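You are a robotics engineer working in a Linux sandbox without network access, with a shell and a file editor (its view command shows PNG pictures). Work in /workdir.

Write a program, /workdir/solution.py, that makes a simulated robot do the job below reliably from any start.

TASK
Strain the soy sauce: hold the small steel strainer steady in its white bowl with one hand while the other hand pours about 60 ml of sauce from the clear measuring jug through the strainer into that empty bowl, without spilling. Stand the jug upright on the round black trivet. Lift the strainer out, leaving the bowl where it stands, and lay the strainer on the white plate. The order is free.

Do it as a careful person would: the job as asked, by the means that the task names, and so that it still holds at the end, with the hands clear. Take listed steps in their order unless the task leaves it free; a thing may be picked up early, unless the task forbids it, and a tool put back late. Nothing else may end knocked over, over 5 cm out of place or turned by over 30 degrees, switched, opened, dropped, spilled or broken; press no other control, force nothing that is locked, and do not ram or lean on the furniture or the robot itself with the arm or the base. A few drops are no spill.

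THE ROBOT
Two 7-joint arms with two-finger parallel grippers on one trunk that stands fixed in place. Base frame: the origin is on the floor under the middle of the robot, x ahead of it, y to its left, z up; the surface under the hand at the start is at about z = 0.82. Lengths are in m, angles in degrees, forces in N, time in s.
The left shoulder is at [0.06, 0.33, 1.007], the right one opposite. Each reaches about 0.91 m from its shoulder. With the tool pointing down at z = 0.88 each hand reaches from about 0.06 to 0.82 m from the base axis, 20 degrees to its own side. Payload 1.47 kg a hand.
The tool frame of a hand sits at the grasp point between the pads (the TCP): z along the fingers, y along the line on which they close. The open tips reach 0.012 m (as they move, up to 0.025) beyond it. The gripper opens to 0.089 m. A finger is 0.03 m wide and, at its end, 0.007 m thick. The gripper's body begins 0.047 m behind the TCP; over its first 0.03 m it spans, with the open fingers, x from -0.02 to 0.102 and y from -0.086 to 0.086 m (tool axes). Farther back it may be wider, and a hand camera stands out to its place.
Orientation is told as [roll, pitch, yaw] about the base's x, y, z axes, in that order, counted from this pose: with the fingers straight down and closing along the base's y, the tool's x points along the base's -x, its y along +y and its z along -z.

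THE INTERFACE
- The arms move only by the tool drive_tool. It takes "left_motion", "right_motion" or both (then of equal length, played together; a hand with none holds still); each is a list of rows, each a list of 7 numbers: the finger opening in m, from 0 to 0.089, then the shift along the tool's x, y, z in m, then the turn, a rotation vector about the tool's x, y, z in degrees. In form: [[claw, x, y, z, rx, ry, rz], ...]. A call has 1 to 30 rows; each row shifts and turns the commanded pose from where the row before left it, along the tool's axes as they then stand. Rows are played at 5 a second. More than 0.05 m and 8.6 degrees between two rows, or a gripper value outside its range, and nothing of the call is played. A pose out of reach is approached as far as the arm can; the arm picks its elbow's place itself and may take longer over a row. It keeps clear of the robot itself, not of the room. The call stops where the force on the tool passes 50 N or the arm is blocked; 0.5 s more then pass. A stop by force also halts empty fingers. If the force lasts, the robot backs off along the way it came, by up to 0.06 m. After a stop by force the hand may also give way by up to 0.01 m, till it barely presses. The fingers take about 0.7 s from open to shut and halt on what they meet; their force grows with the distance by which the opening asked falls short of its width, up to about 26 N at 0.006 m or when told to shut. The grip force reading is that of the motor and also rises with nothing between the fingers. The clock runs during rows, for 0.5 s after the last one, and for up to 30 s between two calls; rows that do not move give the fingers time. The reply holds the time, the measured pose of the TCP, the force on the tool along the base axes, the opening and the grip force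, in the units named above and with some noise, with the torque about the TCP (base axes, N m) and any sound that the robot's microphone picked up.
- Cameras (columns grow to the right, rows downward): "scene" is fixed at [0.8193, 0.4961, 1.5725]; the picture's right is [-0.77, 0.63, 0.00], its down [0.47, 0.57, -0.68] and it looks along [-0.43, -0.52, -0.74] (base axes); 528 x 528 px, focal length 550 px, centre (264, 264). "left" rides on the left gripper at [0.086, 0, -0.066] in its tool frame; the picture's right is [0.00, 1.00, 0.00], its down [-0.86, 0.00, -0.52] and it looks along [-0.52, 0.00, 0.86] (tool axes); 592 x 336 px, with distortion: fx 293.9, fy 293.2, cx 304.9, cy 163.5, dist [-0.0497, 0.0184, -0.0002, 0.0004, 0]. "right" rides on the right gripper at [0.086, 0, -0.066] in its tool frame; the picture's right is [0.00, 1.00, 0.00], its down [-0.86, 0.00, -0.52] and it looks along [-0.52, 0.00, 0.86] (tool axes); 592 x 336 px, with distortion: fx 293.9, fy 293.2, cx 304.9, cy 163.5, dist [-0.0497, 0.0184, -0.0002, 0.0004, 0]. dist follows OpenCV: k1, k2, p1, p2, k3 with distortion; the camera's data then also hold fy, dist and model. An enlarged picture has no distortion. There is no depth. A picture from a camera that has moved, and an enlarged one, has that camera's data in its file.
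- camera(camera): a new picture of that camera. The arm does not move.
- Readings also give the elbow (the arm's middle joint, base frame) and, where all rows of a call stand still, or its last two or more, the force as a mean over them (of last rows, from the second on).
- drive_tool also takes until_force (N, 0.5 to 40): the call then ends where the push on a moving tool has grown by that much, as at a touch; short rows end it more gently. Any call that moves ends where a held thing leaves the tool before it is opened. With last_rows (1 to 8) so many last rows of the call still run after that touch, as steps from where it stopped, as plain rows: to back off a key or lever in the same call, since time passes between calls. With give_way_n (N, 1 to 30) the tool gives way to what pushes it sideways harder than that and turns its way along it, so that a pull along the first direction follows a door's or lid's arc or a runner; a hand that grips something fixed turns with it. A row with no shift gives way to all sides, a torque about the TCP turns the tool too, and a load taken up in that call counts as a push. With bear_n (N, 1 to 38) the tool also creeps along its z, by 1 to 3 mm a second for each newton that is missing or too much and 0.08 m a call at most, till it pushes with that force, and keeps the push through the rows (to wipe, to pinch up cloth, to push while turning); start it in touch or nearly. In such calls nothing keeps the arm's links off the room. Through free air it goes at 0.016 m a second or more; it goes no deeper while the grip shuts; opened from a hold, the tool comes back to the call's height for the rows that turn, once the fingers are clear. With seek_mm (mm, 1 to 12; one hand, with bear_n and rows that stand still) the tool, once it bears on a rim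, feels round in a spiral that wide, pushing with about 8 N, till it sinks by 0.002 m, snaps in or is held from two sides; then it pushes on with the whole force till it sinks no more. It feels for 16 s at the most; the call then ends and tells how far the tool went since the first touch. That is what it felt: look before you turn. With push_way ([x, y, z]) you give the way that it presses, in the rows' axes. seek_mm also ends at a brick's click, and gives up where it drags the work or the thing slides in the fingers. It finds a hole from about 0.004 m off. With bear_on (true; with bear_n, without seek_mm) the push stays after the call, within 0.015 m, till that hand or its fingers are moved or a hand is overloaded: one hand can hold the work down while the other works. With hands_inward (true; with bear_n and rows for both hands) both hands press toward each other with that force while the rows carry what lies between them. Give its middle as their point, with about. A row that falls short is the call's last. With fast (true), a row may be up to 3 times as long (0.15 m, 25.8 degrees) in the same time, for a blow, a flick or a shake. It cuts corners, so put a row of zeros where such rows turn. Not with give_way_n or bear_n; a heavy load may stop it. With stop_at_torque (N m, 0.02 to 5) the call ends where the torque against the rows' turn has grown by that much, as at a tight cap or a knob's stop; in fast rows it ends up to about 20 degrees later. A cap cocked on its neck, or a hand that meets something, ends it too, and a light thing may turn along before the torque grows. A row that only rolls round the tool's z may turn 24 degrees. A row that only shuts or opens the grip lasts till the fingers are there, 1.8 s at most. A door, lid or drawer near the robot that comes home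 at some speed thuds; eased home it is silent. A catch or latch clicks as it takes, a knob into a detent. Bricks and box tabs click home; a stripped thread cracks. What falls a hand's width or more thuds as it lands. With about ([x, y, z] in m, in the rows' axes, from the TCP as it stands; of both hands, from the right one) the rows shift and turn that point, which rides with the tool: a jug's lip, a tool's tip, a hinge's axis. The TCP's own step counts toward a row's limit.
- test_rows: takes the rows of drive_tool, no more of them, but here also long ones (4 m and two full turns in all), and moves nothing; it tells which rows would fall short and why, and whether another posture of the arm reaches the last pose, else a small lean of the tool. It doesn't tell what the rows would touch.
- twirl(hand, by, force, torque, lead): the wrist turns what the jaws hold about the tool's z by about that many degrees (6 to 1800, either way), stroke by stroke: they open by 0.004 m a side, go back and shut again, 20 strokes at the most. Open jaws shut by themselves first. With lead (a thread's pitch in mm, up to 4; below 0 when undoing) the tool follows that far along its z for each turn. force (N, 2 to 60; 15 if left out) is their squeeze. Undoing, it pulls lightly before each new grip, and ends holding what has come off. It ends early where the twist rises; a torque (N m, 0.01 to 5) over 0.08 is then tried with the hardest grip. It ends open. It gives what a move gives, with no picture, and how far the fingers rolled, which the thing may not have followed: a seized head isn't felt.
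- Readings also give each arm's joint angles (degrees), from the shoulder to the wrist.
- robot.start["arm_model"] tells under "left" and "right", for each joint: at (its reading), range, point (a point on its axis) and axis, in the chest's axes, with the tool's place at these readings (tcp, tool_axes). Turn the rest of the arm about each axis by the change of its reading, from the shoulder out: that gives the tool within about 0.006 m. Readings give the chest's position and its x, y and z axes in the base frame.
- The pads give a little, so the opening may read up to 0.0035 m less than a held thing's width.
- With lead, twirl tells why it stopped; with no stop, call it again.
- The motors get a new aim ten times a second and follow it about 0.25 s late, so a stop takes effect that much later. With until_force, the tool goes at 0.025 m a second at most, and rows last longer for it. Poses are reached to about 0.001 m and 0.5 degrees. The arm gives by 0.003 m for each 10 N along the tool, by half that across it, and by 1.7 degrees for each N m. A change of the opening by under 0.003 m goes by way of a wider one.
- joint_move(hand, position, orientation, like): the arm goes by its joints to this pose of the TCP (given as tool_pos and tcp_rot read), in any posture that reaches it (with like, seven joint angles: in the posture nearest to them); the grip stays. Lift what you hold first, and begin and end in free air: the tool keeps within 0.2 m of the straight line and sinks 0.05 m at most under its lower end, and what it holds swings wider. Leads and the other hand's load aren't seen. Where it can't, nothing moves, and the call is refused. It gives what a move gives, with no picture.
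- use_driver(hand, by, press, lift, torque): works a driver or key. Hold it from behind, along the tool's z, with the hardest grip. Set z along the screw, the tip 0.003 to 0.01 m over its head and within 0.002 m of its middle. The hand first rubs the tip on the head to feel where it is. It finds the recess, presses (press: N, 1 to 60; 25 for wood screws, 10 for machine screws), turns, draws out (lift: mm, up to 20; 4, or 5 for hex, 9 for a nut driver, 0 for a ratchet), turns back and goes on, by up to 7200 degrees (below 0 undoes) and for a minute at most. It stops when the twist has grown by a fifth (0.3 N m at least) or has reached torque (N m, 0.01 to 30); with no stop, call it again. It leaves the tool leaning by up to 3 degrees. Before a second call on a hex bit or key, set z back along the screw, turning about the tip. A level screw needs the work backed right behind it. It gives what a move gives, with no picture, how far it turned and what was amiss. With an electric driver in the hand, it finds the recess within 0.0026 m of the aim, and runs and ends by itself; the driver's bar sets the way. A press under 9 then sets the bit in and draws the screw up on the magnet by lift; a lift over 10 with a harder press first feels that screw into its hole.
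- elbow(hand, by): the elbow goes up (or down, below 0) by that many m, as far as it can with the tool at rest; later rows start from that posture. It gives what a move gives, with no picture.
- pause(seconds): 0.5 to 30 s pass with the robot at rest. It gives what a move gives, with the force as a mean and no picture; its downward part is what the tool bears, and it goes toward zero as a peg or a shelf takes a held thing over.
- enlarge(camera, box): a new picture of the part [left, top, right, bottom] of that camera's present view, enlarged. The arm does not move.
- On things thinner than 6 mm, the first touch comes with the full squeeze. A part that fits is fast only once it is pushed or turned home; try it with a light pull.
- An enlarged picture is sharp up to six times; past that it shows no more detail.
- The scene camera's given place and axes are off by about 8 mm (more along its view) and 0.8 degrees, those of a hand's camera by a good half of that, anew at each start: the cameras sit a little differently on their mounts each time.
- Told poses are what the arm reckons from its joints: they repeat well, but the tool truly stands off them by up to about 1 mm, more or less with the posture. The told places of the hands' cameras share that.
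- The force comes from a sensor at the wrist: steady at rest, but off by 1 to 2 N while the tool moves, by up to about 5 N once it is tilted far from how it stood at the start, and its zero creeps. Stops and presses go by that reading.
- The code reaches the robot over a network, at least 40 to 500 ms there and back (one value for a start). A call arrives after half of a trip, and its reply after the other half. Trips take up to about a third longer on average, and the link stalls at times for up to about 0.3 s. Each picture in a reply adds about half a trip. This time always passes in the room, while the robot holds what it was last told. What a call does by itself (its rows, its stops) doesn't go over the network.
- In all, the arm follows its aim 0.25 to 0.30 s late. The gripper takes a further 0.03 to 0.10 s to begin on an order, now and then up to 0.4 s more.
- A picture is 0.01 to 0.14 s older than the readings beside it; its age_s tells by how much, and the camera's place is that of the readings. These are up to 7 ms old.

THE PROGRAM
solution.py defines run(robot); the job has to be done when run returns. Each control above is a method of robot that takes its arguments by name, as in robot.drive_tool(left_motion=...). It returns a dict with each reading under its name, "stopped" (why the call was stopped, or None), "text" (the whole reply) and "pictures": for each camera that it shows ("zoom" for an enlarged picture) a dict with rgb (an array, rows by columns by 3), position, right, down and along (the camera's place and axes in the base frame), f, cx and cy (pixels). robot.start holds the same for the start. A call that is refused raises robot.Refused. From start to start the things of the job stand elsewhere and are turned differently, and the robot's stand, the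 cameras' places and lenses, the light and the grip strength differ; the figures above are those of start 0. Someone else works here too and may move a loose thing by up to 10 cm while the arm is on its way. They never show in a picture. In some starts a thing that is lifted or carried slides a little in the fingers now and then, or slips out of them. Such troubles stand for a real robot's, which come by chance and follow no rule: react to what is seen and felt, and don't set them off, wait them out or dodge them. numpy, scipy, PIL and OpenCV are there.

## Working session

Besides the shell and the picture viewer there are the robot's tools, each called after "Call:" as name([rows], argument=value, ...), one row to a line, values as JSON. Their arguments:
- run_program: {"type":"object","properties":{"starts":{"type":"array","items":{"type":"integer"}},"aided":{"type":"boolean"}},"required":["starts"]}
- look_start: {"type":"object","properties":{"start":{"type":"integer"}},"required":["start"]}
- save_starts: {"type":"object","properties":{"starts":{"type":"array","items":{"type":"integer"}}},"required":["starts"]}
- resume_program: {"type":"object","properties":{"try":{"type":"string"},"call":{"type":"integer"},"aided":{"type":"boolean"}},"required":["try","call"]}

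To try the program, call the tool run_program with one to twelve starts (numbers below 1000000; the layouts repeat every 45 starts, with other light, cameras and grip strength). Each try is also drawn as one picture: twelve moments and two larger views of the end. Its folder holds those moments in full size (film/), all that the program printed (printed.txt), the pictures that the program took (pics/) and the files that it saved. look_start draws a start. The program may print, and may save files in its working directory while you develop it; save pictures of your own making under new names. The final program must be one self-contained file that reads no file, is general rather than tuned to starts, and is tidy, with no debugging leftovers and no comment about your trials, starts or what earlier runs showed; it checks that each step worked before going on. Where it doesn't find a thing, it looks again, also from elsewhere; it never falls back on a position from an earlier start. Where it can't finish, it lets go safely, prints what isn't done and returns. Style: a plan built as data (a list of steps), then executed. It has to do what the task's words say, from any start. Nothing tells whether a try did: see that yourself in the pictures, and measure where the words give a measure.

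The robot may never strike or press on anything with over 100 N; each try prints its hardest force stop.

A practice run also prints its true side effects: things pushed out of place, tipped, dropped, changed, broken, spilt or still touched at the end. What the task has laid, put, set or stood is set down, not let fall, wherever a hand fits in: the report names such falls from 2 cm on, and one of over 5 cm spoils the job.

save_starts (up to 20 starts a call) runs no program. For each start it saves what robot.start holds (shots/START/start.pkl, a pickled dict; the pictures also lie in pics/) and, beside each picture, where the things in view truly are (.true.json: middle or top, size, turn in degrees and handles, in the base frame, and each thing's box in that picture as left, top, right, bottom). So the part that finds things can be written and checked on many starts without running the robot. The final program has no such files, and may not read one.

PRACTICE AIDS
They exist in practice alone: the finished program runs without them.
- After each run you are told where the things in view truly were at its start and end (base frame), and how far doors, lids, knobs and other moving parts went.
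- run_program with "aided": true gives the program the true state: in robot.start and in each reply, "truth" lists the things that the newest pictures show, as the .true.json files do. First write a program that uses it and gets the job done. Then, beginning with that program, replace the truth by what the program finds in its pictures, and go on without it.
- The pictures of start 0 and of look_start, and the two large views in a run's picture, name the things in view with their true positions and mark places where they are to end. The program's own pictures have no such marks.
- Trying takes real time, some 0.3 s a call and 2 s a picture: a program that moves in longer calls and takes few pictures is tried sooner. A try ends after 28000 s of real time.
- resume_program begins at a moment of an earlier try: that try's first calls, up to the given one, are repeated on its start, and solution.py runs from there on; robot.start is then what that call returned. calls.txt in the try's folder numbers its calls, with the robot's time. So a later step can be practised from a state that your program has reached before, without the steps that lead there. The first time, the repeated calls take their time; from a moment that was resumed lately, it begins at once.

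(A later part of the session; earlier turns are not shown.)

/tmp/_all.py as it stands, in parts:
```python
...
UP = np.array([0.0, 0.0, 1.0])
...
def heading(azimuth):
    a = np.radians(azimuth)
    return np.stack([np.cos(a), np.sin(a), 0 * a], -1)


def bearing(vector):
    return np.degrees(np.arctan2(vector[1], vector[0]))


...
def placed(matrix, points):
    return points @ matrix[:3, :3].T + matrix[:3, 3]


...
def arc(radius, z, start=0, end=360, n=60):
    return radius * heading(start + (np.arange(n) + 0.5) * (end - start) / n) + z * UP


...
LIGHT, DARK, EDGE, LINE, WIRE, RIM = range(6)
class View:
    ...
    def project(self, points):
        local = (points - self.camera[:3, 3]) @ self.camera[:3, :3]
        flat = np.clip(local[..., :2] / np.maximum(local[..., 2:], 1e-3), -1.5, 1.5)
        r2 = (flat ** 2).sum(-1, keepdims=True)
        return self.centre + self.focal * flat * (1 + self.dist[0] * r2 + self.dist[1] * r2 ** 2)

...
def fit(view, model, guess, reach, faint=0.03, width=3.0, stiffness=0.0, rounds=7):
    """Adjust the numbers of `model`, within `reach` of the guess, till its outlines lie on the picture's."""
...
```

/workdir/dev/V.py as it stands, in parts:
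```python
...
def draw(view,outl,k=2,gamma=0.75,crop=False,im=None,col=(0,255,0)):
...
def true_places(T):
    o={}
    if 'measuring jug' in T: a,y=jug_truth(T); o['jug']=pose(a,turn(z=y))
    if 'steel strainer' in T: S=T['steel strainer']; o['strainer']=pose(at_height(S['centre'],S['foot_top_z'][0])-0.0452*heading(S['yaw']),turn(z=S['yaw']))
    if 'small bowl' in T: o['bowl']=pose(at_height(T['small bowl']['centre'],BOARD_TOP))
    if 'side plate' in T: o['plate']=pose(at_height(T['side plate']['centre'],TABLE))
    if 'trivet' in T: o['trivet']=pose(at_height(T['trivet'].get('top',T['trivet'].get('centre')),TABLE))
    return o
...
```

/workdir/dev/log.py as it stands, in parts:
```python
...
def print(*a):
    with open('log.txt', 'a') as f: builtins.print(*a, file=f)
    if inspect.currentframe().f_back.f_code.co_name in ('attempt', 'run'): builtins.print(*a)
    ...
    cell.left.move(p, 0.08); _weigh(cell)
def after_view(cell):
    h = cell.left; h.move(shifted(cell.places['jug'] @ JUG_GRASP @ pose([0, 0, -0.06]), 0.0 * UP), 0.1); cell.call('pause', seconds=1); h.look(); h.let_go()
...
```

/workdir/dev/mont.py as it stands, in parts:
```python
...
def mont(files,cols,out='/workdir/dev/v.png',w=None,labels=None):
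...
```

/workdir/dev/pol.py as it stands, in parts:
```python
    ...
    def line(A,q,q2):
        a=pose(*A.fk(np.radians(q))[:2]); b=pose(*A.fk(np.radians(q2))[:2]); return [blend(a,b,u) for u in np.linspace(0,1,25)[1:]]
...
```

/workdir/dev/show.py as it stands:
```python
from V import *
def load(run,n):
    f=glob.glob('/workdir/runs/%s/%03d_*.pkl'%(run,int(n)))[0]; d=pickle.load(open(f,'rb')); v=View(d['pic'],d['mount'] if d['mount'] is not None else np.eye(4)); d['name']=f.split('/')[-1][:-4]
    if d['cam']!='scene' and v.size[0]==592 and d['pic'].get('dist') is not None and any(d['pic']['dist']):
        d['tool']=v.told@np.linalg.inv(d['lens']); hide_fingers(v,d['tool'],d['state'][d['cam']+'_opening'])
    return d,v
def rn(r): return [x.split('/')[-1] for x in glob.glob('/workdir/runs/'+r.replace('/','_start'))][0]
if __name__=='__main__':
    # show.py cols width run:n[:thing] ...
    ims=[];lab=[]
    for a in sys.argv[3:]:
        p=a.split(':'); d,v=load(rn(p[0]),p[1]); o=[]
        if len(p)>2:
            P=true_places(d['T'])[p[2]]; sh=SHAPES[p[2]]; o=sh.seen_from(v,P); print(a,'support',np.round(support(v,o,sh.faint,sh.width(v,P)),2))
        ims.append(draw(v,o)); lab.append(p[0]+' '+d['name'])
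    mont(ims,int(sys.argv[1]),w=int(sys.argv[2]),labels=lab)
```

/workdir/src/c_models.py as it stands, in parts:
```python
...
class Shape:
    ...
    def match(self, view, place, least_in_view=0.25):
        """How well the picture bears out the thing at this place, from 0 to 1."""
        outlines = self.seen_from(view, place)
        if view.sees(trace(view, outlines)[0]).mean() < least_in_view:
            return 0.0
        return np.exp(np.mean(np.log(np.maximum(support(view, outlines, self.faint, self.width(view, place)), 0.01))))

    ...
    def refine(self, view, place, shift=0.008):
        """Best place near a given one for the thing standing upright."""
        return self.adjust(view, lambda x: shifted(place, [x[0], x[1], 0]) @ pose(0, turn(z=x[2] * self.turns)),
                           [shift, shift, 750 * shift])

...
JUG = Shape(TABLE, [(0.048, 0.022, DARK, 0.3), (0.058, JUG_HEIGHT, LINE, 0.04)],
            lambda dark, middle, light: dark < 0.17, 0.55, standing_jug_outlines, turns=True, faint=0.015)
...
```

Call:
run_program(starts=[0,2,10,22,25,26,30,40,43,13], aided=true)

```text
start 0: the program ran to its end; ended at 194 s after 128 calls; force stops 0; side effects: none; picture: runs/013_start0/film.png
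truly, at the start (base frame, m): steel strainer middle [0.637, 0.037, 0.851], turned -173.0 degrees; measuring jug middle [0.382, 0.18, 0.892], turned -76.0 degrees; small bowl middle [0.686, 0.037, 0.845], turned 91.0 degrees; trivet top [0.66, 0.243, 0.838], turned -90.0 degrees; side plate middle [0.315, -0.181, 0.83], turned -19.0 degrees; chopping board middle [0.678, -0.033, 0.822], turned 91.0 degrees
truly, at the end (base frame, m): steel strainer middle [0.309, -0.164, 0.849], turned 114.0 degrees; measuring jug middle [0.657, 0.254, 0.91], turned 113.0 degrees; small bowl middle [0.686, 0.037, 0.845], turned 92.0 degrees; trivet top [0.66, 0.243, 0.838], turned -90.0 degrees; side plate middle [0.315, -0.181, 0.83], turned -19.0 degrees; aluminium pot middle [0.39, 0.583, 0.876], turned -90.0 degrees
truly, parts that move: kitchen scale tare button slides from 0 (shut) to 2 (open) mm: -0 at the start, -0 to -0 on the way, -0 at the end; dial turns from 0 (shut) to 355 (open) degrees: 0 at the start, 0 to 0 on the way, 0 at the end
  return _methods._mean(a, axis=axis, dtype=dtype,
  ret = ret.dtype.type(ret / rcount)
About 69 ml are in the bowl.

start 2: the program ran to its end; ended at 241 s after 147 calls; force stops 0; side effects: none; picture: runs/013_start2/film.png
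truly, at the start (base frame, m): steel strainer middle [0.605, 0.005, 0.851], turned -173.0 degrees; measuring jug middle [0.358, 0.013, 0.892], turned -31.0 degrees; small bowl middle [0.654, 0.005, 0.845], turned 91.0 degrees; trivet top [0.614, 0.202, 0.838], turned 177.0 degrees; side plate middle [0.35, -0.266, 0.83], turned -4.0 degrees; trivet middle [0.614, 0.202, 0.829], turned 177.0 degrees; wooden spoon middle [0.628, 0.345, 0.828], turned -4.0 degrees; aluminium pot middle [0.358, 0.55, 0.876], turned -90.0 degrees
truly, at the end (base frame, m): steel strainer middle [0.345, -0.25, 0.849], turned 106.0 degrees; measuring jug middle [0.607, 0.21, 0.91], turned 106.0 degrees; small bowl middle [0.654, 0.005, 0.845], turned 91.0 degrees; trivet top [0.614, 0.202, 0.838], turned 177.0 degrees; side plate middle [0.35, -0.266, 0.83], turned -4.0 degrees; aluminium pot middle [0.358, 0.55, 0.876], turned -90.0 degrees; teaspoon middle [0.578, -0.345, 0.827], turned 10.0 degrees; chopping board middle [0.646, -0.065, 0.822], turned 91.0 degrees
truly, parts that move: left table drawer slides from 0 (shut) to 320 (open) mm: 0 at the start, 0 to 0 on the way, 0 at the end; kitchen scale tare button slides from 0 (shut) to 2 (open) mm: -0 at the start, -0 to -0 on the way, -0 at the end
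About 67 ml are in the bowl.

start 10: the program ran to its end; ended at 198 s after 129 calls; force stops 0; side effects: none; picture: runs/013_start10/film.png
truly, at the start (base frame, m): steel strainer middle [0.687, -0.01, 0.851], turned -173.0 degrees; measuring jug middle [0.389, 0.174, 0.892], turned 19.0 degrees; small bowl middle [0.736, -0.01, 0.845], turned 91.0 degrees; trivet top [0.796, 0.174, 0.838], turned 87.0 degrees; side plate middle [0.393, -0.116, 0.83], turned -94.0 degrees; aluminium pot middle [0.44, 0.536, 0.876], turned -90.0 degrees
truly, at the end (base frame, m): steel strainer middle [0.382, -0.104, 0.849], turned 137.0 degrees; measuring jug middle [0.799, 0.187, 0.91], turned 115.0 degrees; small bowl middle [0.736, -0.01, 0.845], turned 91.0 degrees; trivet top [0.796, 0.174, 0.838], turned 87.0 degrees; side plate middle [0.393, -0.116, 0.83], turned -94.0 degrees; aluminium pot middle [0.44, 0.536, 0.876], turned -90.0 degrees
truly, parts that move: left table drawer slides from 0 (shut) to 320 (open) mm: 0 at the start, 0 to 0 on the way, 0 at the end; dial turns from 0 (shut) to 355 (open) degrees: 0 at the start, 0 to 0 on the way, 0 at the end; kitchen scale tare button slides from 0 (shut) to 2 (open) mm: -0 at the start, -0 to -0 on the way, -0 at the end
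About 66 ml are in the bowl.

start 22: the program ran to its end; ended at 223 s after 135 calls; force stops 0; side effects: none; picture: runs/013_start22/film.png
truly, at the start (base frame, m): steel strainer middle [0.737, 0.021, 0.851], turned -173.0 degrees; measuring jug middle [0.428, 0.186, 0.892], turned 31.0 degrees; small bowl middle [0.786, 0.021, 0.845], turned 91.0 degrees; trivet top [0.76, 0.226, 0.838], turned -90.0 degrees; side plate middle [0.475, -0.055, 0.83], turned -84.0 degrees; aluminium pot middle [0.49, 0.566, 0.876], turned -90.0 degrees; left table drawer middle [0.521, 0.365, 0.721], slid to 0.0 (shut 0.0, open 0.32)
truly, at the end (base frame, m): steel strainer middle [0.46, -0.051, 0.849], turned 155.0 degrees; measuring jug middle [0.753, 0.234, 0.91], turned 113.0 degrees; small bowl middle [0.786, 0.021, 0.845], turned 92.0 degrees; trivet top [0.76, 0.226, 0.838], turned -90.0 degrees; side plate middle [0.475, -0.055, 0.83], turned -84.0 degrees; aluminium pot middle [0.49, 0.566, 0.876], turned -90.0 degrees
truly, parts that move: left table drawer slides from 0 (shut) to 320 (open) mm: 0 at the start, 0 to 0 on the way, 0 at the end; kitchen scale tare button slides from 0 (shut) to 2 (open) mm: -0 at the start, -0 to -0 on the way, -0 at the end; dial turns from 0 (shut) to 355 (open) degrees: 0 at the start, 0 to 0 on the way, 0 at the end
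About 66 ml are in the bowl.

start 25: the program ran to its end; ended at 203 s after 136 calls; force stops 0; side effects: none; picture: runs/013_start25/film.png
truly, at the start (base frame, m): steel strainer middle [0.571, 0.005, 0.851], turned -173.0 degrees; measuring jug middle [0.318, 0.151, 0.892], turned 115.0 degrees; small bowl middle [0.62, 0.005, 0.845], turned 91.0 degrees; trivet top [0.629, 0.195, 0.838], turned 172.0 degrees; side plate middle [0.337, -0.272, 0.83], turned -166.0 degrees; trivet middle [0.629, 0.195, 0.829], turned 172.0 degrees; wooden spoon middle [0.594, 0.345, 0.828], turned -4.0 degrees; chopping board middle [0.612, -0.065, 0.822], turned 91.0 degrees; aluminium pot middle [0.324, 0.55, 0.876], turned -90.0 degrees; teaspoon middle [0.544, -0.345, 0.827], turned 10.0 degrees; sauce ladle middle [0.604, 0.42, 0.85], turned 7.0 degrees
truly, at the end (base frame, m): steel strainer middle [0.334, -0.258, 0.849], turned 100.0 degrees; measuring jug middle [0.625, 0.205, 0.91], turned 110.0 degrees; small bowl middle [0.62, 0.005, 0.845], turned 92.0 degrees; trivet top [0.629, 0.195, 0.838], turned 172.0 degrees; side plate middle [0.337, -0.272, 0.83], turned -166.0 degrees; aluminium pot middle [0.324, 0.55, 0.876], turned -90.0 degrees; teaspoon middle [0.544, -0.345, 0.827], turned 10.0 degrees; chopping board middle [0.612, -0.065, 0.822], turned 91.0 degrees; wooden spoon middle [0.594, 0.345, 0.828], turned -4.0 degrees; sauce ladle middle [0.604, 0.42, 0.85], turned 7.0 degrees
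truly, parts that move: kitchen scale tare button slides from 0 (shut) to 2 (open) mm: -0 at the start, -0 to -0 on the way, -0 at the end; dial turns from 0 (shut) to 355 (open) degrees: 0 at the start, 0 to 0 on the way, 0 at the end
About 65 ml are in the bowl.

start 26: the program ran to its end; ended at 199 s after 129 calls; force stops 0; side effects: none; picture: runs/013_start26/film.png
truly, at the start (base frame, m): steel strainer middle [0.637, -0.075, 0.851], turned -173.0 degrees; measuring jug middle [0.397, 0.001, 0.892], turned -67.0 degrees; small bowl middle [0.686, -0.075, 0.845], turned 91.0 degrees; trivet top [0.66, 0.13, 0.838], turned -90.0 degrees; side plate middle [0.331, -0.423, 0.83], turned 33.0 degrees; trivet middle [0.66, 0.13, 0.829], turned -90.0 degrees
truly, at the end (base frame, m): steel strainer middle [0.337, -0.406, 0.849], turned 70.0 degrees; measuring jug middle [0.659, 0.139, 0.91], turned 103.0 degrees; small bowl middle [0.686, -0.075, 0.845], turned 91.0 degrees; trivet top [0.66, 0.13, 0.838], turned -90.0 degrees; side plate middle [0.331, -0.423, 0.83], turned 33.0 degrees; aluminium pot middle [0.39, 0.47, 0.876], turned -90.0 degrees; teaspoon middle [0.61, -0.425, 0.827], turned 10.0 degrees; chopping board middle [0.678, -0.145, 0.822], turned 91.0 degrees
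truly, parts that move: kitchen scale tare button slides from 0 (shut) to 2 (open) mm: -0 at the start, -0 to -0 on the way, -0 at the end; dial turns from 0 (shut) to 355 (open) degrees: 0 at the start, 0 to 0 on the way, 0 at the end
About 68 ml are in the bowl.

start 30: the program ran to its end; ended at 250 s after 147 calls; force stops 0; side effects: none; picture: runs/013_start30/film.png
truly, at the start (base frame, m): steel strainer middle [0.637, -0.094, 0.851], turned -173.0 degrees; measuring jug middle [0.376, 0.167, 0.892], turned 16.0 degrees; small bowl middle [0.686, -0.094, 0.845], turned 91.0 degrees; trivet top [0.66, 0.111, 0.838], turned -90.0 degrees; side plate middle [0.342, -0.31, 0.83], turned 126.0 degrees; aluminium pot middle [0.39, 0.451, 0.876], turned -90.0 degrees; trivet middle [0.66, 0.111, 0.829], turned -90.0 degrees; wooden spoon middle [0.66, 0.246, 0.828], turned -4.0 degrees
truly, at the end (base frame, m): steel strainer middle [0.343, -0.294, 0.849], turned 96.0 degrees; measuring jug middle [0.661, 0.126, 0.91], turned 102.0 degrees; small bowl middle [0.686, -0.094, 0.845], turned 92.0 degrees; trivet top [0.66, 0.111, 0.838], turned -90.0 degrees; side plate middle [0.342, -0.31, 0.83], turned 126.0 degrees; aluminium pot middle [0.39, 0.451, 0.876], turned -90.0 degrees; chopping board middle [0.678, -0.164, 0.822], turned 91.0 degrees
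truly, parts that move: kitchen scale tare button slides from 0 (shut) to 2 (open) mm: -0 at the start, -0 to -0 on the way, -0 at the end; dial turns from 0 (shut) to 355 (open) degrees: 0 at the start, 0 to 0 on the way, 0 at the end
About 65 ml are in the bowl.

start 40: the program ran to its end; ended at 173 s after 130 calls; force stops 0; side effects: none; picture: runs/013_start40/film.png
truly, at the start (base frame, m): steel strainer middle [0.633, 0.055, 0.851], turned -173.0 degrees; measuring jug middle [0.41, 0.247, 0.892], turned 159.0 degrees; small bowl middle [0.682, 0.055, 0.845], turned 92.0 degrees; trivet top [0.656, 0.26, 0.838], turned -90.0 degrees; side plate middle [0.367, -0.134, 0.83], turned -154.0 degrees; teaspoon middle [0.606, -0.295, 0.827], turned 10.0 degrees; trivet middle [0.656, 0.26, 0.829], turned -90.0 degrees; wooden spoon middle [0.656, 0.395, 0.828], turned -4.0 degrees; aluminium pot middle [0.386, 0.6, 0.876], turned -90.0 degrees; sauce ladle middle [0.666, 0.47, 0.85], turned 7.0 degrees
truly, at the end (base frame, m): steel strainer middle [0.356, -0.123, 0.849], turned 130.0 degrees; measuring jug middle [0.649, 0.273, 0.91], turned 116.0 degrees; small bowl middle [0.681, 0.055, 0.845], turned 92.0 degrees; trivet top [0.656, 0.26, 0.838], turned -90.0 degrees; side plate middle [0.367, -0.134, 0.83], turned -154.0 degrees; trivet middle [0.656, 0.26, 0.829], turned -90.0 degrees; wooden spoon middle [0.656, 0.395, 0.828], turned -4.0 degrees; sauce ladle middle [0.666, 0.47, 0.85], turned 7.0 degrees; aluminium pot middle [0.386, 0.6, 0.876], turned -90.0 degrees; pot lid middle [0.621, 0.67, 0.838], turned -90.0 degrees; chopping board middle [0.674, -0.015, 0.822], turned 91.0 degrees
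truly, parts that move: kitchen scale tare button slides from 0 (shut) to 2 (open) mm: -0 at the start, -0 to -0 on the way, -0 at the end; dial turns from 0 (shut) to 355 (open) degrees: 0 at the start, 0 to 0 on the way, 0 at the end
stand the jug on the trivet: the jug did not come to rest on the trivet
stand the jug on the trivet: the trivet was not found
stand the jug on the trivet: the trivet was not found
stand the jug on the trivet: the trivet was not found
lay the strainer on the plate: stopped in row 13 (right hand): the held thing left the tool; the commanded pose is now the measured one
About 65 ml are in the bowl.
Not done: stand the jug on the trivet.

start 43: the program ran to its end; ended at 225 s after 135 calls; force stops 0; side effects: none; picture: runs/013_start43/film.png
truly, at the start (base frame, m): steel strainer middle [0.709, 0.055, 0.851], turned -173.0 degrees; measuring jug middle [0.407, 0.31, 0.892], turned -64.0 degrees; small bowl middle [0.758, 0.055, 0.845], turned 92.0 degrees; trivet top [0.732, 0.26, 0.838], turned -90.0 degrees; side plate middle [0.382, 0.001, 0.83], turned 115.0 degrees; aluminium pot middle [0.462, 0.6, 0.876], turned -90.0 degrees; chopping board middle [0.75, -0.015, 0.822], turned 92.0 degrees
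truly, at the end (base frame, m): steel strainer middle [0.371, 0.014, 0.849], turned 130.0 degrees; measuring jug middle [0.728, 0.269, 0.91], turned 118.0 degrees; small bowl middle [0.758, 0.055, 0.845], turned 92.0 degrees; trivet top [0.732, 0.26, 0.838], turned -90.0 degrees; side plate middle [0.382, 0.001, 0.83], turned 115.0 degrees; aluminium pot middle [0.462, 0.6, 0.876], turned -90.0 degrees
truly, parts that move: kitchen scale tare button slides from 0 (shut) to 2 (open) mm: -0 at the start, -0 to -0 on the way, -0 at the end; dial turns from 0 (shut) to 355 (open) degrees: 0 at the start, 0 to 0 on the way, 0 at the end
About 67 ml are in the bowl.

start 13: the program ran to its end; ended at 194 s after 124 calls; force stops 0; side effects: none; picture: runs/013_start13/film.png
truly, at the start (base frame, m): steel strainer middle [0.591, 0.005, 0.851], turned -173.0 degrees; measuring jug middle [0.334, -0.027, 0.892], turned -85.0 degrees; small bowl middle [0.64, 0.005, 0.845], turned 91.0 degrees; trivet top [0.614, 0.21, 0.838], turned -90.0 degrees; side plate middle [0.331, -0.402, 0.83], turned -47.0 degrees; trivet middle [0.614, 0.21, 0.829], turned -90.0 degrees; teaspoon middle [0.564, -0.345, 0.827], turned 10.0 degrees; chopping board middle [0.632, -0.065, 0.822], turned 91.0 degrees
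truly, at the end (base frame, m): steel strainer middle [0.338, -0.387, 0.849], turned 76.0 degrees; measuring jug middle [0.608, 0.221, 0.91], turned 110.0 degrees; small bowl middle [0.64, 0.005, 0.845], turned 92.0 degrees; trivet top [0.614, 0.21, 0.838], turned -90.0 degrees; side plate middle [0.331, -0.402, 0.83], turned -47.0 degrees; teaspoon middle [0.564, -0.345, 0.827], turned 10.0 degrees; aluminium pot middle [0.344, 0.55, 0.876], turned -90.0 degrees; chopping board middle [0.632, -0.065, 0.822], turned 91.0 degrees
truly, parts that move: kitchen scale tare button slides from 0 (shut) to 2 (open) mm: -0 at the start, -0 to -0 on the way, -0 at the end; dial turns from 0 (shut) to 355 (open) degrees: 0 at the start, 0 to 0 on the way, 0 at the end
About 68 ml are in the bowl.
```

```bash
cd /workdir/runs; grep -n WEIGHT 013_*/log.txt | cut -c1-110; sed -n '/stand_jug.regard/,$p' 013_start40/log.txt | cut -c1-200 | head -90
```

```text
013_start0/log.txt:63:        WEIGHT [-6.8, -6.8, -6.8, -6.8] -6.8
013_start0/log.txt:134:        WEIGHT [-6.1, -6.1, -6.0, -6.1] -6.074999999999999
013_start10/log.txt:65:        WEIGHT [-2.8, -3.3, -3.0, -3.0] -3.025
013_start10/log.txt:130:        WEIGHT [-2.7, -2.4, -2.7, -2.7] -2.625
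013_start13/log.txt:64:        WEIGHT [-3.2, -3.2, -2.9, -3.0] -3.075
013_start13/log.txt:129:        WEIGHT [-2.7, -2.8, -2.7, -2.6] -2.6999999999999997
013_start2/log.txt:79:        WEIGHT [-3.8, -3.8, -4.0, -3.7] -3.825
013_start2/log.txt:150:        WEIGHT [-3.4, -3.4, -3.5, -3.1] -3.35
013_start22/log.txt:66:        WEIGHT [-2.8, -3.2, -3.1, -3.2] -3.075
013_start22/log.txt:134:        WEIGHT [-2.5, -2.6, -2.6, -2.6] -2.5749999999999997
013_start25/log.txt:72:        WEIGHT [-2.5, -2.5, -2.4, -2.5] -2.475
013_start25/log.txt:140:        WEIGHT [-2.0, -2.0, -1.9, -1.8] -1.925
013_start26/log.txt:64:        WEIGHT [-4.0, -4.0, -4.2, -4.0] -4.05
013_start26/log.txt:132:        WEIGHT [-3.4, -3.4, -3.6, -3.6] -3.5
013_start30/log.txt:65:        WEIGHT [-3.3, -3.4, -3.3, -3.5] -3.375
013_start30/log.txt:136:        WEIGHT [-2.5, -2.5, -2.4, -2.4] -2.45
013_start40/log.txt:49:        WEIGHT [-3.6, -3.5, -3.6, -3.6] -3.5749999999999997
013_start40/log.txt:117:        WEIGHT [-3.0, -3.0, -2.9, -3.0] -2.975
013_start43/log.txt:68:        WEIGHT [-1.9, -1.8, -1.7, -1.7] -1.7750000000000001
013_start43/log.txt:136:        WEIGHT [-1.2, -1.2, -1.1, -1.2] -1.175
082_l_stand_jug.regard_jug
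        match jug 0.84 [0.6621 0.264  0.8597] yaw 117.9 lean 2.3 err mm [0.7 1.  5.7] yaw -0.1
083_r_stand_jug.sight_trivet
        match trivet 0.68 [0.6523 0.2545 0.82  ] yaw 0.0 lean 0.0 err mm [-3.7 -5.5  0. ] yaw 0.0
 84   l t=101.7 drive[3] stand_jug.bring [0.6076 0.3432 0.9601] [  26    2  -17  143 -141   55  161] elb 1.30 F [0.3, -0.4, -3.0] M [0.29, 0.13, 0.13] 0.0095  
 85   l t=103.3 drive[5] stand_jug.bring [0.6078 0.3439 0.9486] [  26    4  -17  143 -141   56  163] elb 1.29 F [0.3, -0.4, -2.9] M [0.27, 0.14, 0.13] 0.0095  
 86   l t=104.5 pause[0] stand_jug.lower.upthrust [0.6078 0.344  0.9488] [  26    4  -17  143 -141   56  163] elb 1.29 F [0.4, -0.4, -2.8] M [0.26, 0.14, 0.13] 0.0095  
 87   l t=106.8 drive[13] stand_jug.lower.shift [0.6082 0.3434 0.9402] [  26    6  -16  143 -141   57  165] elb 1.29 F [0.4, -0.3, -1.3] M [0.14, 0.08, 0.13] 0.0095 stopped in row 9 (left hand): the f
 88   l t=108.0 pause[0] stand_jug.lower.upthrust [0.6082 0.3434 0.9402] [  26    6  -16  143 -141   57  165] elb 1.29 F [0.3, -0.4, -0.9] M [0.15, 0.05, 0.13] 0.0095  
 89   l t=109.5 drive[8] stand_jug.lower.shift [0.6078 0.3432 0.9401] [  26    6  -16  143 -142   57  165] elb 1.29 F [0.9, -0.7, -1.6] M [0.2, 0.01, 0.15] 0.0095 stopped in row 5 (left hand): the for
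 90   l t=110.7 pause[0] stand_jug.lower.upthrust [0.6077 0.3433 0.9401] [  26    6  -16  143 -142   57  165] elb 1.29 F [0.3, -0.1, -0.4] M [0.16, 0.04, 0.1] 0.0095  
 91   l t=112.1 drive[8] stand_jug.lower.shift [0.6077 0.3433 0.9401] [  26    6  -16  143 -142   57  165] elb 1.29 F [0.6, -0.5, -1.2] M [0.18, 0.04, 0.13] 0.0095 stopped in row 4 (left hand): the fo
 92   l t=113.2 pause[0] stand_jug.lower.upthrust [0.6077 0.3433 0.9401] [  26    6  -16  143 -142   57  165] elb 1.29 F [0.3, -0.4, -0.6] M [0.16, 0.02, 0.14] 0.0095  
 93   l t=114.7 drive[8] stand_jug.lower.shift [0.6076 0.3433 0.9401] [  26    6  -16  143 -142   57  165] elb 1.29 F [0.6, -0.4, -1.2] M [0.18, 0.02, 0.11] 0.0095 stopped in row 4 (left hand): the fo
 94   l t=115.8 pause[0] stand_jug.lower.upthrust [0.6076 0.3434 0.9401] [  26    6  -16  143 -142   57  165] elb 1.29 F [0.3, -0.5, -0.5] M [0.18, 0.03, 0.14] 0.0095  
 95   l t=117.3 drive[8] stand_jug.lower.shift [0.6076 0.3435 0.94  ] [  26    6  -16  143 -142   57  165] elb 1.29 F [0.7, -0.9, -1.3] M [0.18, 0.03, 0.15] 0.0095 stopped in row 4 (left hand): the fo
 96   l t=118.5 pause[0] stand_jug.lower.upthrust [0.6074 0.3432 0.9401] [  26    6  -16  143 -141   57  164] elb 1.29 F [0.2, -0.7, -0.3] M [0.15, 0.03, 0.13] 0.0095  
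 97   l t=120.3 drive[6] stand_jug.bring [0.6075 0.3438 0.9605] [  25    3  -16  143 -140   55  161] elb 1.30 F [0.4, -0.5, -3.2] M [0.29, 0.08, 0.14] 0.0095  
stand the jug on the trivet: the jug did not come to rest on the trivet
stand the jug on the trivet: the trivet was not found
stand the jug on the trivet: the trivet was not found
stand the jug on the trivet: the trivet was not found
 98   r t=123.5 drive[13] lay_strainer.bring [0.5529 0.0443 0.9327] [  48   16   -2  121 -114   40  138] elb 1.27 F [0.1, 0.3, 0.3] M [0.01, 0.02, -0.05] 0.0 stopped in row 13 (right hand): the held t
lay the strainer on the plate: stopped in row 13 (right hand): the held thing left the tool; the commanded pose is now the measured one
 99   r t=124.9 drive[1] take_stock.let_go.grip [0.553  0.0445 0.9326] [  48   16   -2  121 -114   40  138] elb 1.27 F [0.1, 0.3, 0.3] M [0.0, 0.01, -0.04] 0.0553  
100   r t=126.9 drive[7] take_stock.let_go.rise.shift [0.5528 0.0444 1.0697] [ 46   2  -2 118 -95  35 112] elb 1.30 F [-0.4, 0.5, 0.1] M [-0.01, -0.03, -0.08] 0.0553  
101   r t=128.1 drive[3] strainer_lies.sight_strainer.swing.travel [0.5311 0.0422 1.0375] [ 46   2  -1 121 -85  33 106] elb 1.30 F [-0.2, 0.3, 0.5] M [-0.01, 0.03, -0.05] 0.0553  
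102_r_strainer_lies.sight_strainer
        match strainer 0.88 [0.6744 0.0512 0.828 ] yaw -172.8 lean 0.0 err mm [ 0.5 -1.3  0. ] yaw 0.2
        match bowl 0.97 [0.6808 0.0532 0.824 ] yaw 0.0 lean 0.0 err mm [-0.2 -1.8  0. ] yaw 0.0
        match plate 0.24 [0.6773 0.0349 0.82  ] yaw 0.0 lean 0.0 err mm [310.3 168.9   0. ] yaw 0.0
103   r t=129.8 drive[2] take_strainer.sight_strainer.swing.travel [0.5297 0.0334 1.0378] [ 46   0  -2 123 -86  32 106] elb 1.30 F [0.6, 0.0, 0.3] M [0.02, 0.04, -0.01] 0.0553  
104_r_take_strainer.sight_strainer
        match strainer 0.90 [0.6741 0.0513 0.828 ] yaw -172.7 lean 0.0 err mm [ 0.3 -1.2  0. ] yaw 0.3
        match bowl 0.98 [0.6807 0.0527 0.824 ] yaw 0.0 lean 0.0 err mm [-0.3 -2.3  0. ] yaw 0.0
        match plate 0.20 [0.6777 0.0351 0.82  ] yaw 0.0 lean 0.0 err mm [310.7 169.1   0. ] yaw 0.0
105   r t=132.4 drive[6] take_strainer [0.533  0.0344 0.9229] [  47   13    0  126 -117   42  142] elb 1.28 F [0.2, 0.2, 0.2] M [0.03, 0.02, -0.02] 0.0553  
106_r_take_strainer
        match strainer 0.74 [0.6726 0.0507 0.828 ] yaw -173.5 lean 0.0 err mm [-1.3 -1.8  0. ] yaw -0.5
107   r t=135.5 drive[9] take_strainer [0.5497 0.037  0.8757] [  48   22   -2  122 -121   43  148] elb 1.26 F [-0.1, 0.0, 0.3] M [0.02, 0.01, 0.01] 0.0553  
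108   r t=136.7 drive[1] take_strainer.take.grip [0.5495 0.0373 0.8757] [  48   22   -2  122 -121   43  148] elb 1.26 F [-0.1, -0.1, 0.5] M [0.03, 0.01, 0.03] 0.0293  
109   r t=139.9 drive[13] lay_strainer.bring [0.5496 0.0375 0.9336] [  48   14   -2  123 -115   40  139] elb 1.28 F [0.1, 0.0, 0.1] M [0.03, 0.08, -0.01] 0.0293  
110   l t=142.5 pause[0] lay_strainer [0.6075 0.3437 0.9603] [  25    3  -16  143 -140   55  161] elb 1.30 F [0.6, -0.5, -3.1] M [0.28, 0.1, 0.16] 0.0095  
111_r_lay_strainer
        match strainer 0.76 [0.6751 0.0512 0.8817] yaw -173.7 lean 0.9 err mm [ 1.2 -1.4 -3.3] yaw -0.7
112   r t=143.9 drive[3] lay_strainer.shift [0.5493 0.0378 0.9397] [  48   14   -2  123 -114   40  138] elb 1.28 F [0.0, 0.3, -0.1] M [0.01, 0.05, -0.04] 0.0293  
113   r t=146.1 drive[8] lay_strainer.bring [0.4381 0.0021 0.9393] [ 58   8   7 131 -83  68 136] elb 1.29 F [0.6, 0.0, -0.2] M [0.05, 0.06, -0.03] 0.0293  
114   r t=148.7 drive[10] lay_strainer.bring [ 0.3055 -0.0632  0.9195] [ 66  15  13 124 -49  98 150] elb 1.28 F [0.3, 0.3, -0.2] M [0.05, 0.05, -0.06] 0.0293  
115_r_lay_strainer
        match plate 0.80 [ 0.3658 -0.1357  0.82  ] yaw 0.0 lean 0.0 err mm [-1.2 -1.7  0. ] yaw 0.0
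116   r t=151.7 drive[11] lay_strainer.bring [ 0.3035 -0.0611  0.8728] [ 66  21  13 124 -50  94 155] elb 1.26 F [0.3, 0.1, 1.2] M [-0.01, 0.0, -0.05] 0.0293  
117   r t=152.7 drive[1] lay_strainer.let_go.grip [ 0.3035 -0.0611  0.8727] [ 66  21  13 124 -50  94 155] elb 1.26 F [0.2, -0.2, 0.4] M [0.07, 0.03, 0.0] 0.0548  
118   r t=155.1 drive[9] lay_strainer.let_go.rise.shift [ 0.3038 -0.0615  1.07  ] [ 65   1  15 116 -49 112 134] elb 1.30 F [0.2, 0.1, -0.1] M [0.01, -0.03, -0.03] 0.0548  
119   r t=156.3 drive[3] strainer_lies.sight_strainer.swing.travel [ 0.2897 -0.045   1.038 ] [ 65   2  15 116 -44 106 136] elb 1.30 F [0.3, 0.5, 0.0] M [-0.04, 0.02, -0.08] 0.0548  
120_r_strainer_lies.sight_strainer
        match strainer 0.82 [ 0.3838 -0.1593  0.828 ] yaw 130.0 lean 0.0 err mm [-1.2 -1.7  2. ] yaw -0.0
        match plate 1.00 [ 0.3654 -0.1359  0.82  ] yaw 0.0 lean 0.0 err mm [-1.6 -1.9  0. ] yaw 0.0
121   l t=158.2 drive[2] put_down.bring [0.6075 0.3437 0.9603] [  25    3  -16  143 -140   55  161] elb 1.30 F [0.6, -0.4, -3.1] M [0.27, 0.1, 0.15] 0.0095  
122   l t=159.4 pause[0] put_down.lower.upthrust [0.6075 0.3437 0.9603] [  25    3  -16  143 -140   55  161] elb 1.30 F [0.4, -0.5, -3.1] M [0.28, 0.1, 0.15] 0.0095  
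123   l t=163.2 drive[30] put_down.lower.shift [0.6074 0.3433 0.941 ] [  25    6  -16  143 -141   57  164] elb 1.29 F [0.6, -0.6, -2.3] M [0.18, 0.03, 0.17] 0.0095 stopped in row 17 (left hand): the f
124   l t=164.4 pause[0] put_down.lower.upthrust [0.6075 0.3435 0.9413] [  25    6  -16  143 -141   57  164] elb 1.29 F [0.3, -0.3, -1.7] M [0.12, 0.05, 0.12] 0.0095  
125   l t=166.0 drive[17] put_down.lower.shift [0.6076 0.3436 0.9405] [  25    6  -16  143 -141   57  164] elb 1.29 F [0.5, -0.2, -0.7] M [-0.01, 0.0, 0.14] 0.0095 stopped in row 5 (left hand): the fo
126   l t=167.2 pause[0] put_down.lower.upthrust [0.6076 0.3438 0.9404] [  25    6  -16  143 -141   57  164] elb 1.29 F [0.4, -0.2, -0.7] M [-0.02, -0.02, 0.12] 0.0095  
127   l t=168.2 drive[1] put_down.let_go.grip [0.6076 0.3438 0.9406] [  25    6  -16  143 -141   57  164] elb 1.29 F [0.3, -0.3, -0.5] M [0.07, -0.04, 0.11] 0.0305  
128   l t=170.0 drive[6] put_down.let_go [0.561  0.324  0.9455] [  28   -2  -13  152 -136   61  161] elb 1.30 F [0.5, -0.4, -0.7] M [0.09, -0.06, 0.14] 0.0305  
129   l t=171.8 drive[6] put_down.let_go.rise.shift [0.5614 0.3236 1.0698] [  25  -21  -13  148 -126   47  138] elb 1.30 F [0.3, -0.4, -0.4] M [0.07, -0.03, 0.13] 0.0305  
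130   r t=173.0 drive[3] put_down.let_go.rise.shift [ 0.2894 -0.0447  1.0702] [ 65   0  16 113 -44 109 132] elb 1.30 F [0.0, 0.5, 0.3] M [0.03, 0.01, -0.05] 0.0548  
About 65 ml are in the bowl.
Not done: stand the jug on the trivet.
```

```bash
cd /workdir/dev; cat > vol.py <<'EOF'
from show import *
def level(r,n):
    d,v=load(r,n); J=d['places']['jug']
    if d['T'].get('measuring jug'): J=true_places(d['T'])['jug']; J[2,3]=0.838 if J[2,3]>0.83 else 0.82
    jug=replace(JUG,outlines=jug_outlines).refine(v,J,0.004)
    c=jug[:3,3]; far=bearing(v.camera[:3,3]-c)+180
    m=lambda x:[(c+arc(0.0483+0.05*(x[0]-0.026),x[0],far-50,far+50,40),DARK)]
    x=fit(v,m,[0.022],[0.01],faint=0.05); return x[0],draw(v,m(x),k=1)
if __name__=='__main__':
  ims=[]
  for D in sorted(glob.glob('/workdir/runs/'+sys.argv[1]+'*')):
    r=D.split('/')[-1]; num=lambda p:[int(f.split('/')[-1][:3]) for f in sorted(glob.glob(D+'/*'+p+'.pkl'))]
    a,b=num('_l_take_jug'),num('after_view')
    if not(a and b): continue
    (l0,i0),(l1,i1)=level(r,a[0]),level(r,b[0]); ims+=[i0,i1]
    g=[l.strip() for l in open(D+'/log.txt') if l.startswith('About')]
    print(r,'level %.1f -> %.1f  drop %.1f'%(l0*1e3,l1*1e3,(l0-l1)*1e3),g)
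  mont(ims[:4],2,w=800)
EOF
python vol.py 013
```

```text
013_start0 level 27.7 -> 21.1  drop 6.7 ['About 69 ml are in the bowl.']
013_start10 level 29.1 -> 21.8  drop 7.3 ['About 66 ml are in the bowl.']
013_start13 level 27.3 -> 20.3  drop 7.0 ['About 68 ml are in the bowl.']
013_start2 level 27.9 -> 19.3  drop 8.6 ['About 67 ml are in the bowl.']
013_start22 level 28.2 -> 20.1  drop 8.1 ['About 66 ml are in the bowl.']
013_start25 level 28.0 -> 20.5  drop 7.5 ['About 65 ml are in the bowl.']
013_start26 level 26.7 -> 20.1  drop 6.6 ['About 68 ml are in the bowl.']
013_start30 level 26.1 -> 17.7  drop 8.4 ['About 65 ml are in the bowl.']
013_start43 level 28.0 -> 20.6  drop 7.4 ['About 67 ml are in the bowl.']
```

View /workdir/dev/v.png

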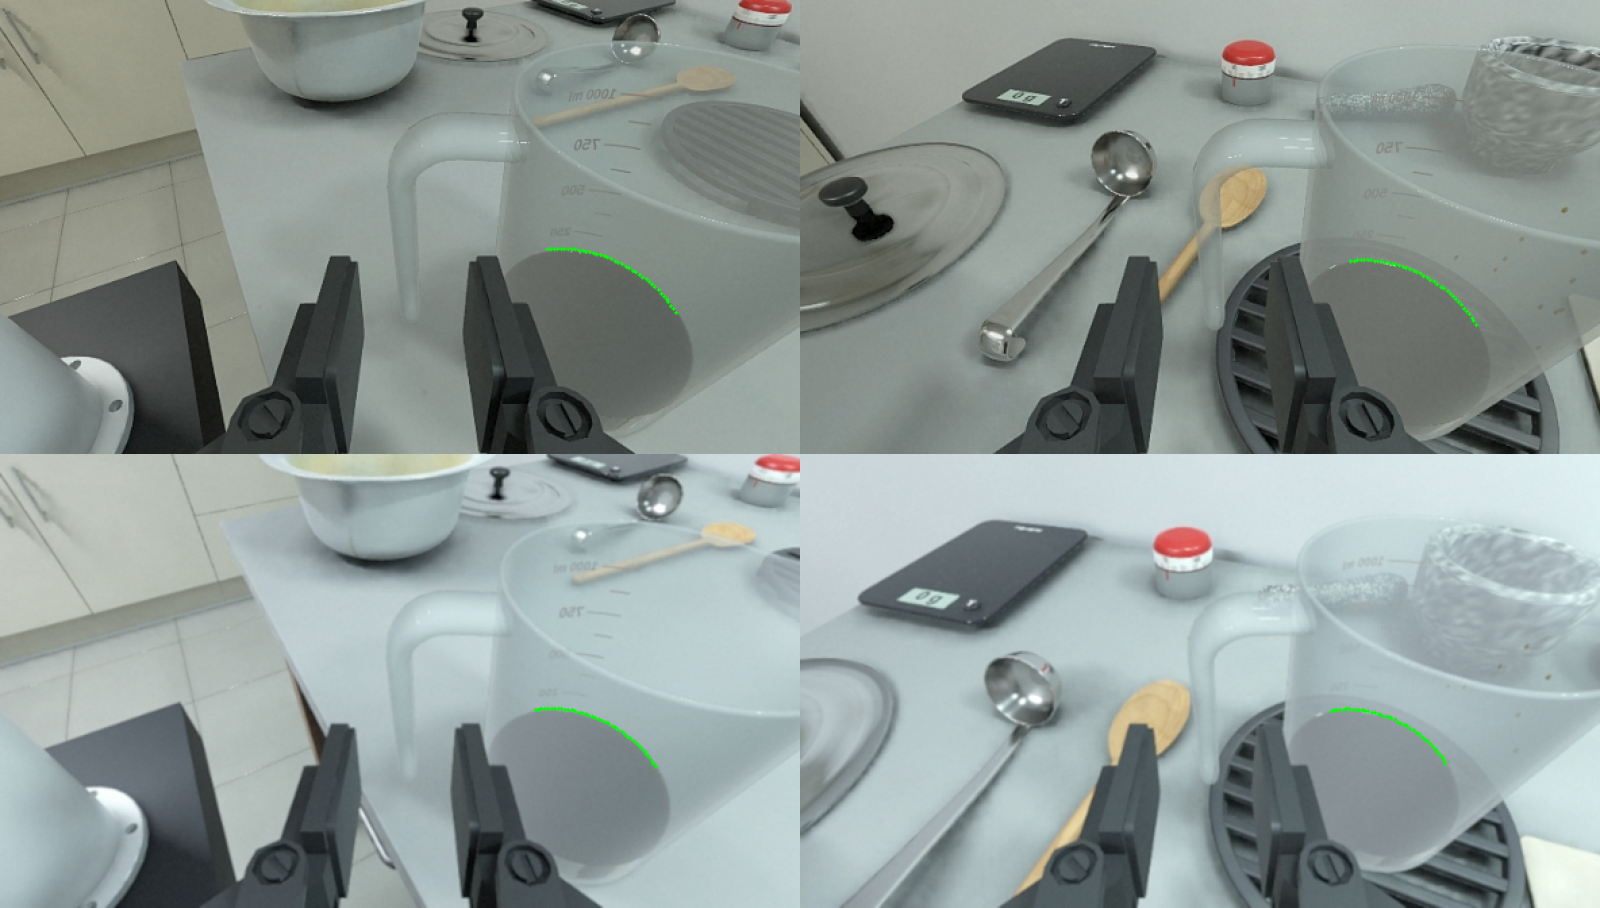

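```bash
cd /workdir/dev; python - <<'EOF'
from show import *
ims=[]
for r in ['013_start0','013_start22','013_start25']:
    n=int(sorted(glob.glob('/workdir/runs/%s/*_l_take_jug.pkl'%r))[0].split('/')[-1][:3])
    d,v=load(r,n); J=true_places(d['T'])['jug']; J[2,3]=0.82; jug=replace(JUG,outlines=jug_outlines).refine(v,J,0.004)
    zs=np.arange(0.15,0.0,-0.0002); an=np.arange(-40,-150,-0.22); A,Z=np.meshgrid(an,zs); R=0.0505+(0.0585-0.0505)*Z/0.145
    P=R[...,None]*heading(A)+Z[...,None]*UP
    m=(v.project(placed(jug,P))-0.5).astype(np.float32); im=cv2.remap(np.ascontiguousarray(v.rgb[:,:,::-1]),m[...,0],m[...,1],cv2.INTER_CUBIC)
    lo,hi=np.percentile(im[im>70],[3,99]); im=np.clip((im-lo)*255/(hi-lo),0,255).astype(np.uint8)
    for z in range(0,150,10):
        y=int((0.15-z/1000)/0.0002); cv2.line(im,(0,y),(40,y),(0,255,255),1); cv2.line(im,(400,y),(500,y),(0,255,255),1); cv2.putText(im,str(z),(2,y-2),0,0.4,(0,0,255))
    ims.append(im)
mont(ims,3,w=500)
EOF
```

```text
(no output)
```

View /workdir/dev/v.png

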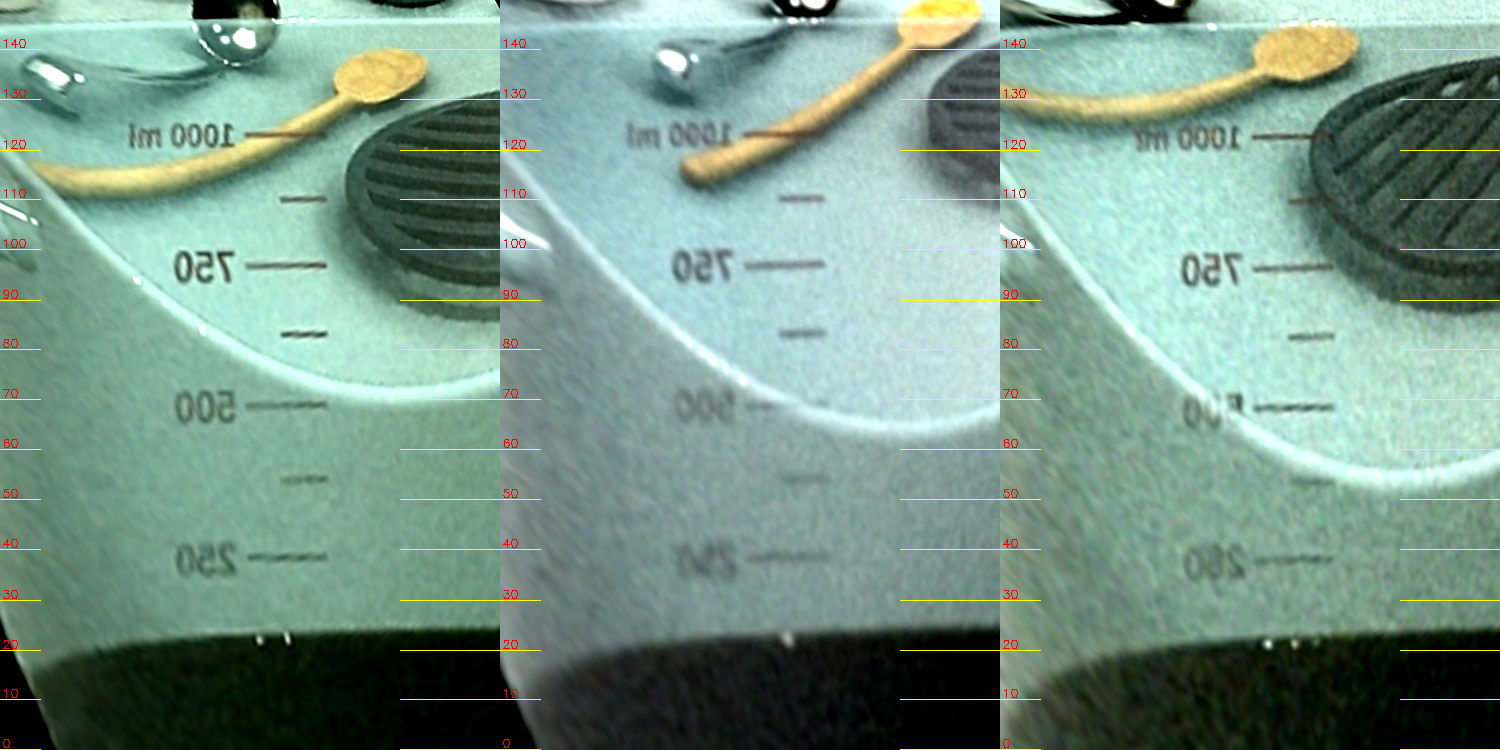

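```bash
cd /workdir/runs; for d in 013_*; do echo -n "$d: "; grep GAUGE $d/log.txt | awk '$2>0{printf "%d@%s ",$2,$4} END{print ""}'; done; cat > ../dev/margins.py <<'EOF'
import glob,re,sys,collections,numpy as np
S=collections.defaultdict(list)
for f in sorted(glob.glob('/workdir/runs/%s*/log.txt'%sys.argv[1])):
    tag=''
    for l in open(f):
        m=re.match(r'\d+_([lr]_\S+)',l)
        if m: tag=m.group(1); n=l[:3]
        m=re.match(r'\s+match (\w+) (\S+) \[(.*?)\] yaw (\S+) lean (\S+)(?: err mm \[(.*?)\] yaw (\S+))?',l)
        if m:
            e=np.array(m.group(6).split(),float) if m.group(6) else np.zeros(3); y=float(m.group(7) or 0)
            S[tag,m.group(1)].append((float(m.group(2)),np.hypot(*e[:2]),abs(y),f.split('/')[-2][:3]+'/'+f.split('/')[-2][9:]+':'+n,e))
for k,v in S.items():
    held='regard' in k[0]
    g=[x for x in v if x[1]<15 or held]; b=[x for x in v if x[1]>=15 and not held]
    s='%-34s %-8s'%(k[0][:34],k[1])
    if g: g.sort(key=lambda x:x[0]); s+=' n=%d low %s med %.2f err<%.1f yaw<%.0f'%(len(g),' '.join('%.2f@%s'%(x[0],x[3]) for x in g[:2]),np.median([x[0] for x in g]),max(x[1] for x in g),max(x[2] for x in g))
    if b: x=max(b,key=lambda x:x[0]); s+=' | false %.2f@%s'%(x[0],x[3])
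    print(s)
EOF
python ../dev/margins.py 013
```

```text
013_start0: 35@71.60 38@72.07 47@72.47 50@72.65 64@72.80 69@0.00 
013_start10: 38@71.50 41@71.90 56@72.23 66@0.00 
013_start13: 17@70.30 41@71.10 42@71.42 58@71.72 68@0.00 
013_start2: 31@71.60 37@72.17 45@72.60 51@72.82 62@72.97 67@0.00 
013_start22: 17@70.30 37@71.10 38@71.53 49@71.93 61@72.08 66@0.00 
013_start25: 35@71.60 39@72.08 45@72.45 56@72.68 65@0.00 
013_start26: 34@71.60 41@72.10 46@72.42 64@72.62 68@0.00 
013_start30: 18@71.60 33@72.40 38@72.92 41@73.16 60@73.48 65@0.00 
013_start40: 34@71.81 37@72.31 44@72.74 58@72.99 65@0.00 
013_start43: 34@71.60 39@72.10 48@72.47 60@72.62 67@0.00 
r_search.look_out                  plate    n=8 low 0.90@013/13:003 0.93@013/26:003 med 1.00 err<6.0 yaw<0 | false 0.39@013/22:003
r_search.look_out                  jug      | false 0.38@013/2:003
l_search.look_out                  bowl     n=10 low 0.77@013/10:005 0.85@013/30:005 med 0.89 err<3.9 yaw<0
l_search.look_out                  trivet   n=10 low 0.77@013/30:005 0.87@013/10:005 med 0.96 err<4.7 yaw<0
l_search.look_out                  jug      n=10 low 0.67@013/13:007 0.71@013/22:007 med 0.78 err<3.9 yaw<172
l_take_jug.sight_jug               jug      n=10 low 0.80@013/22:010 0.81@013/10:010 med 0.84 err<2.9 yaw<2
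l_take_jug.slide_jug               jug      n=20 low 0.65@013/2:026 0.71@013/2:035 med 0.80 err<3.1 yaw<2
l_take_jug                         jug      n=10 low 0.60@013/13:025 0.64@013/22:025 med 0.76 err<3.2 yaw<4
l_take_jug.regard_jug              jug      n=11 low 0.43@013/43:029 0.53@013/0:029 med 0.59 err<8.1 yaw<2
r_take_strainer.sight_strainer     strainer n=13 low 0.49@013/25:033 0.61@013/13:033 med 0.73 err<4.1 yaw<2 | false 0.33@013/25:035
r_take_strainer.sight_strainer     bowl     n=12 low 0.87@013/10:034 0.95@013/30:034 med 0.97 err<4.2 yaw<0
r_take_strainer.sight_strainer     plate    | false 0.31@013/10:034
r_take_strainer                    strainer n=22 low 0.52@013/25:041 0.61@013/30:036 med 0.71 err<3.4 yaw<1
l_regard_jug                       jug      n=10 low 0.58@013/26:041 0.66@013/13:040 med 0.68 err<12.8 yaw<2
r_pour                             strainer n=10 low 0.68@013/30:047 0.70@013/25:052 med 0.73 err<3.4 yaw<1
l_pour.regard_jug                  jug      n=20 low 0.61@013/25:054 0.62@013/22:052 med 0.74 err<63.0 yaw<3
l_stand_jug.regard_jug             jug      n=10 low 0.62@013/30:097 0.65@013/22:095 med 0.71 err<7.6 yaw<2
r_stand_jug.sight_trivet           trivet   n=10 low 0.59@013/30:098 0.68@013/40:083 med 0.73 err<10.7 yaw<0
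l_jug_stands                       jug      n=9 low 0.73@013/13:110 0.76@013/10:115 med 0.79 err<3.0 yaw<1
l_jug_stands                       trivet   n=9 low 0.00@013/22:119 nan@013/0:114 med nan err<3.1 yaw<0
r_lay_strainer                     strainer n=10 low 0.62@013/10:118 0.65@013/13:113 med 0.69 err<5.6 yaw<1
r_lay_strainer                     plate    n=10 low 0.67@013/30:141 0.71@013/0:121 med 0.80 err<3.2 yaw<0
r_strainer_lies.sight_strainer     strainer n=12 low 0.65@013/25:135 0.69@013/10:128 med 0.79 err<3.6 yaw<1
r_strainer_lies.sight_strainer     bowl     n=2 low 0.97@013/40:102 1.00@013/30:128 med 0.98 err<3.0 yaw<0 | false 0.27@013/2:146
r_strainer_lies.sight_strainer     plate    n=10 low 0.92@013/13:123 0.96@013/43:134 med 0.98 err<3.7 yaw<0 | false 0.26@013/30:128
r_search.look_out                  trivet   | false 0.00@013/10:003
r_search.look_out                  bowl     | false 0.28@013/40:003
l_search.look_out                  plate    n=2 low 0.96@013/43:007 1.00@013/22:007 med 0.98 err<3.3 yaw<0 | false 0.35@013/43:005
l_jug_stands.where.search.look_out trivet   n=2 low 0.87@013/22:121 0.90@013/43:121 med 0.89 err<4.4 yaw<0
l_stand_jug.sight_trivet           trivet   n=1 low 0.00@013/30:099 med 0.00 err<1.9 yaw<0
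r_stand_jug.sight_trivet.where.sea trivet   n=1 low 0.74@013/30:105 med 0.74 err<3.3 yaw<0
```

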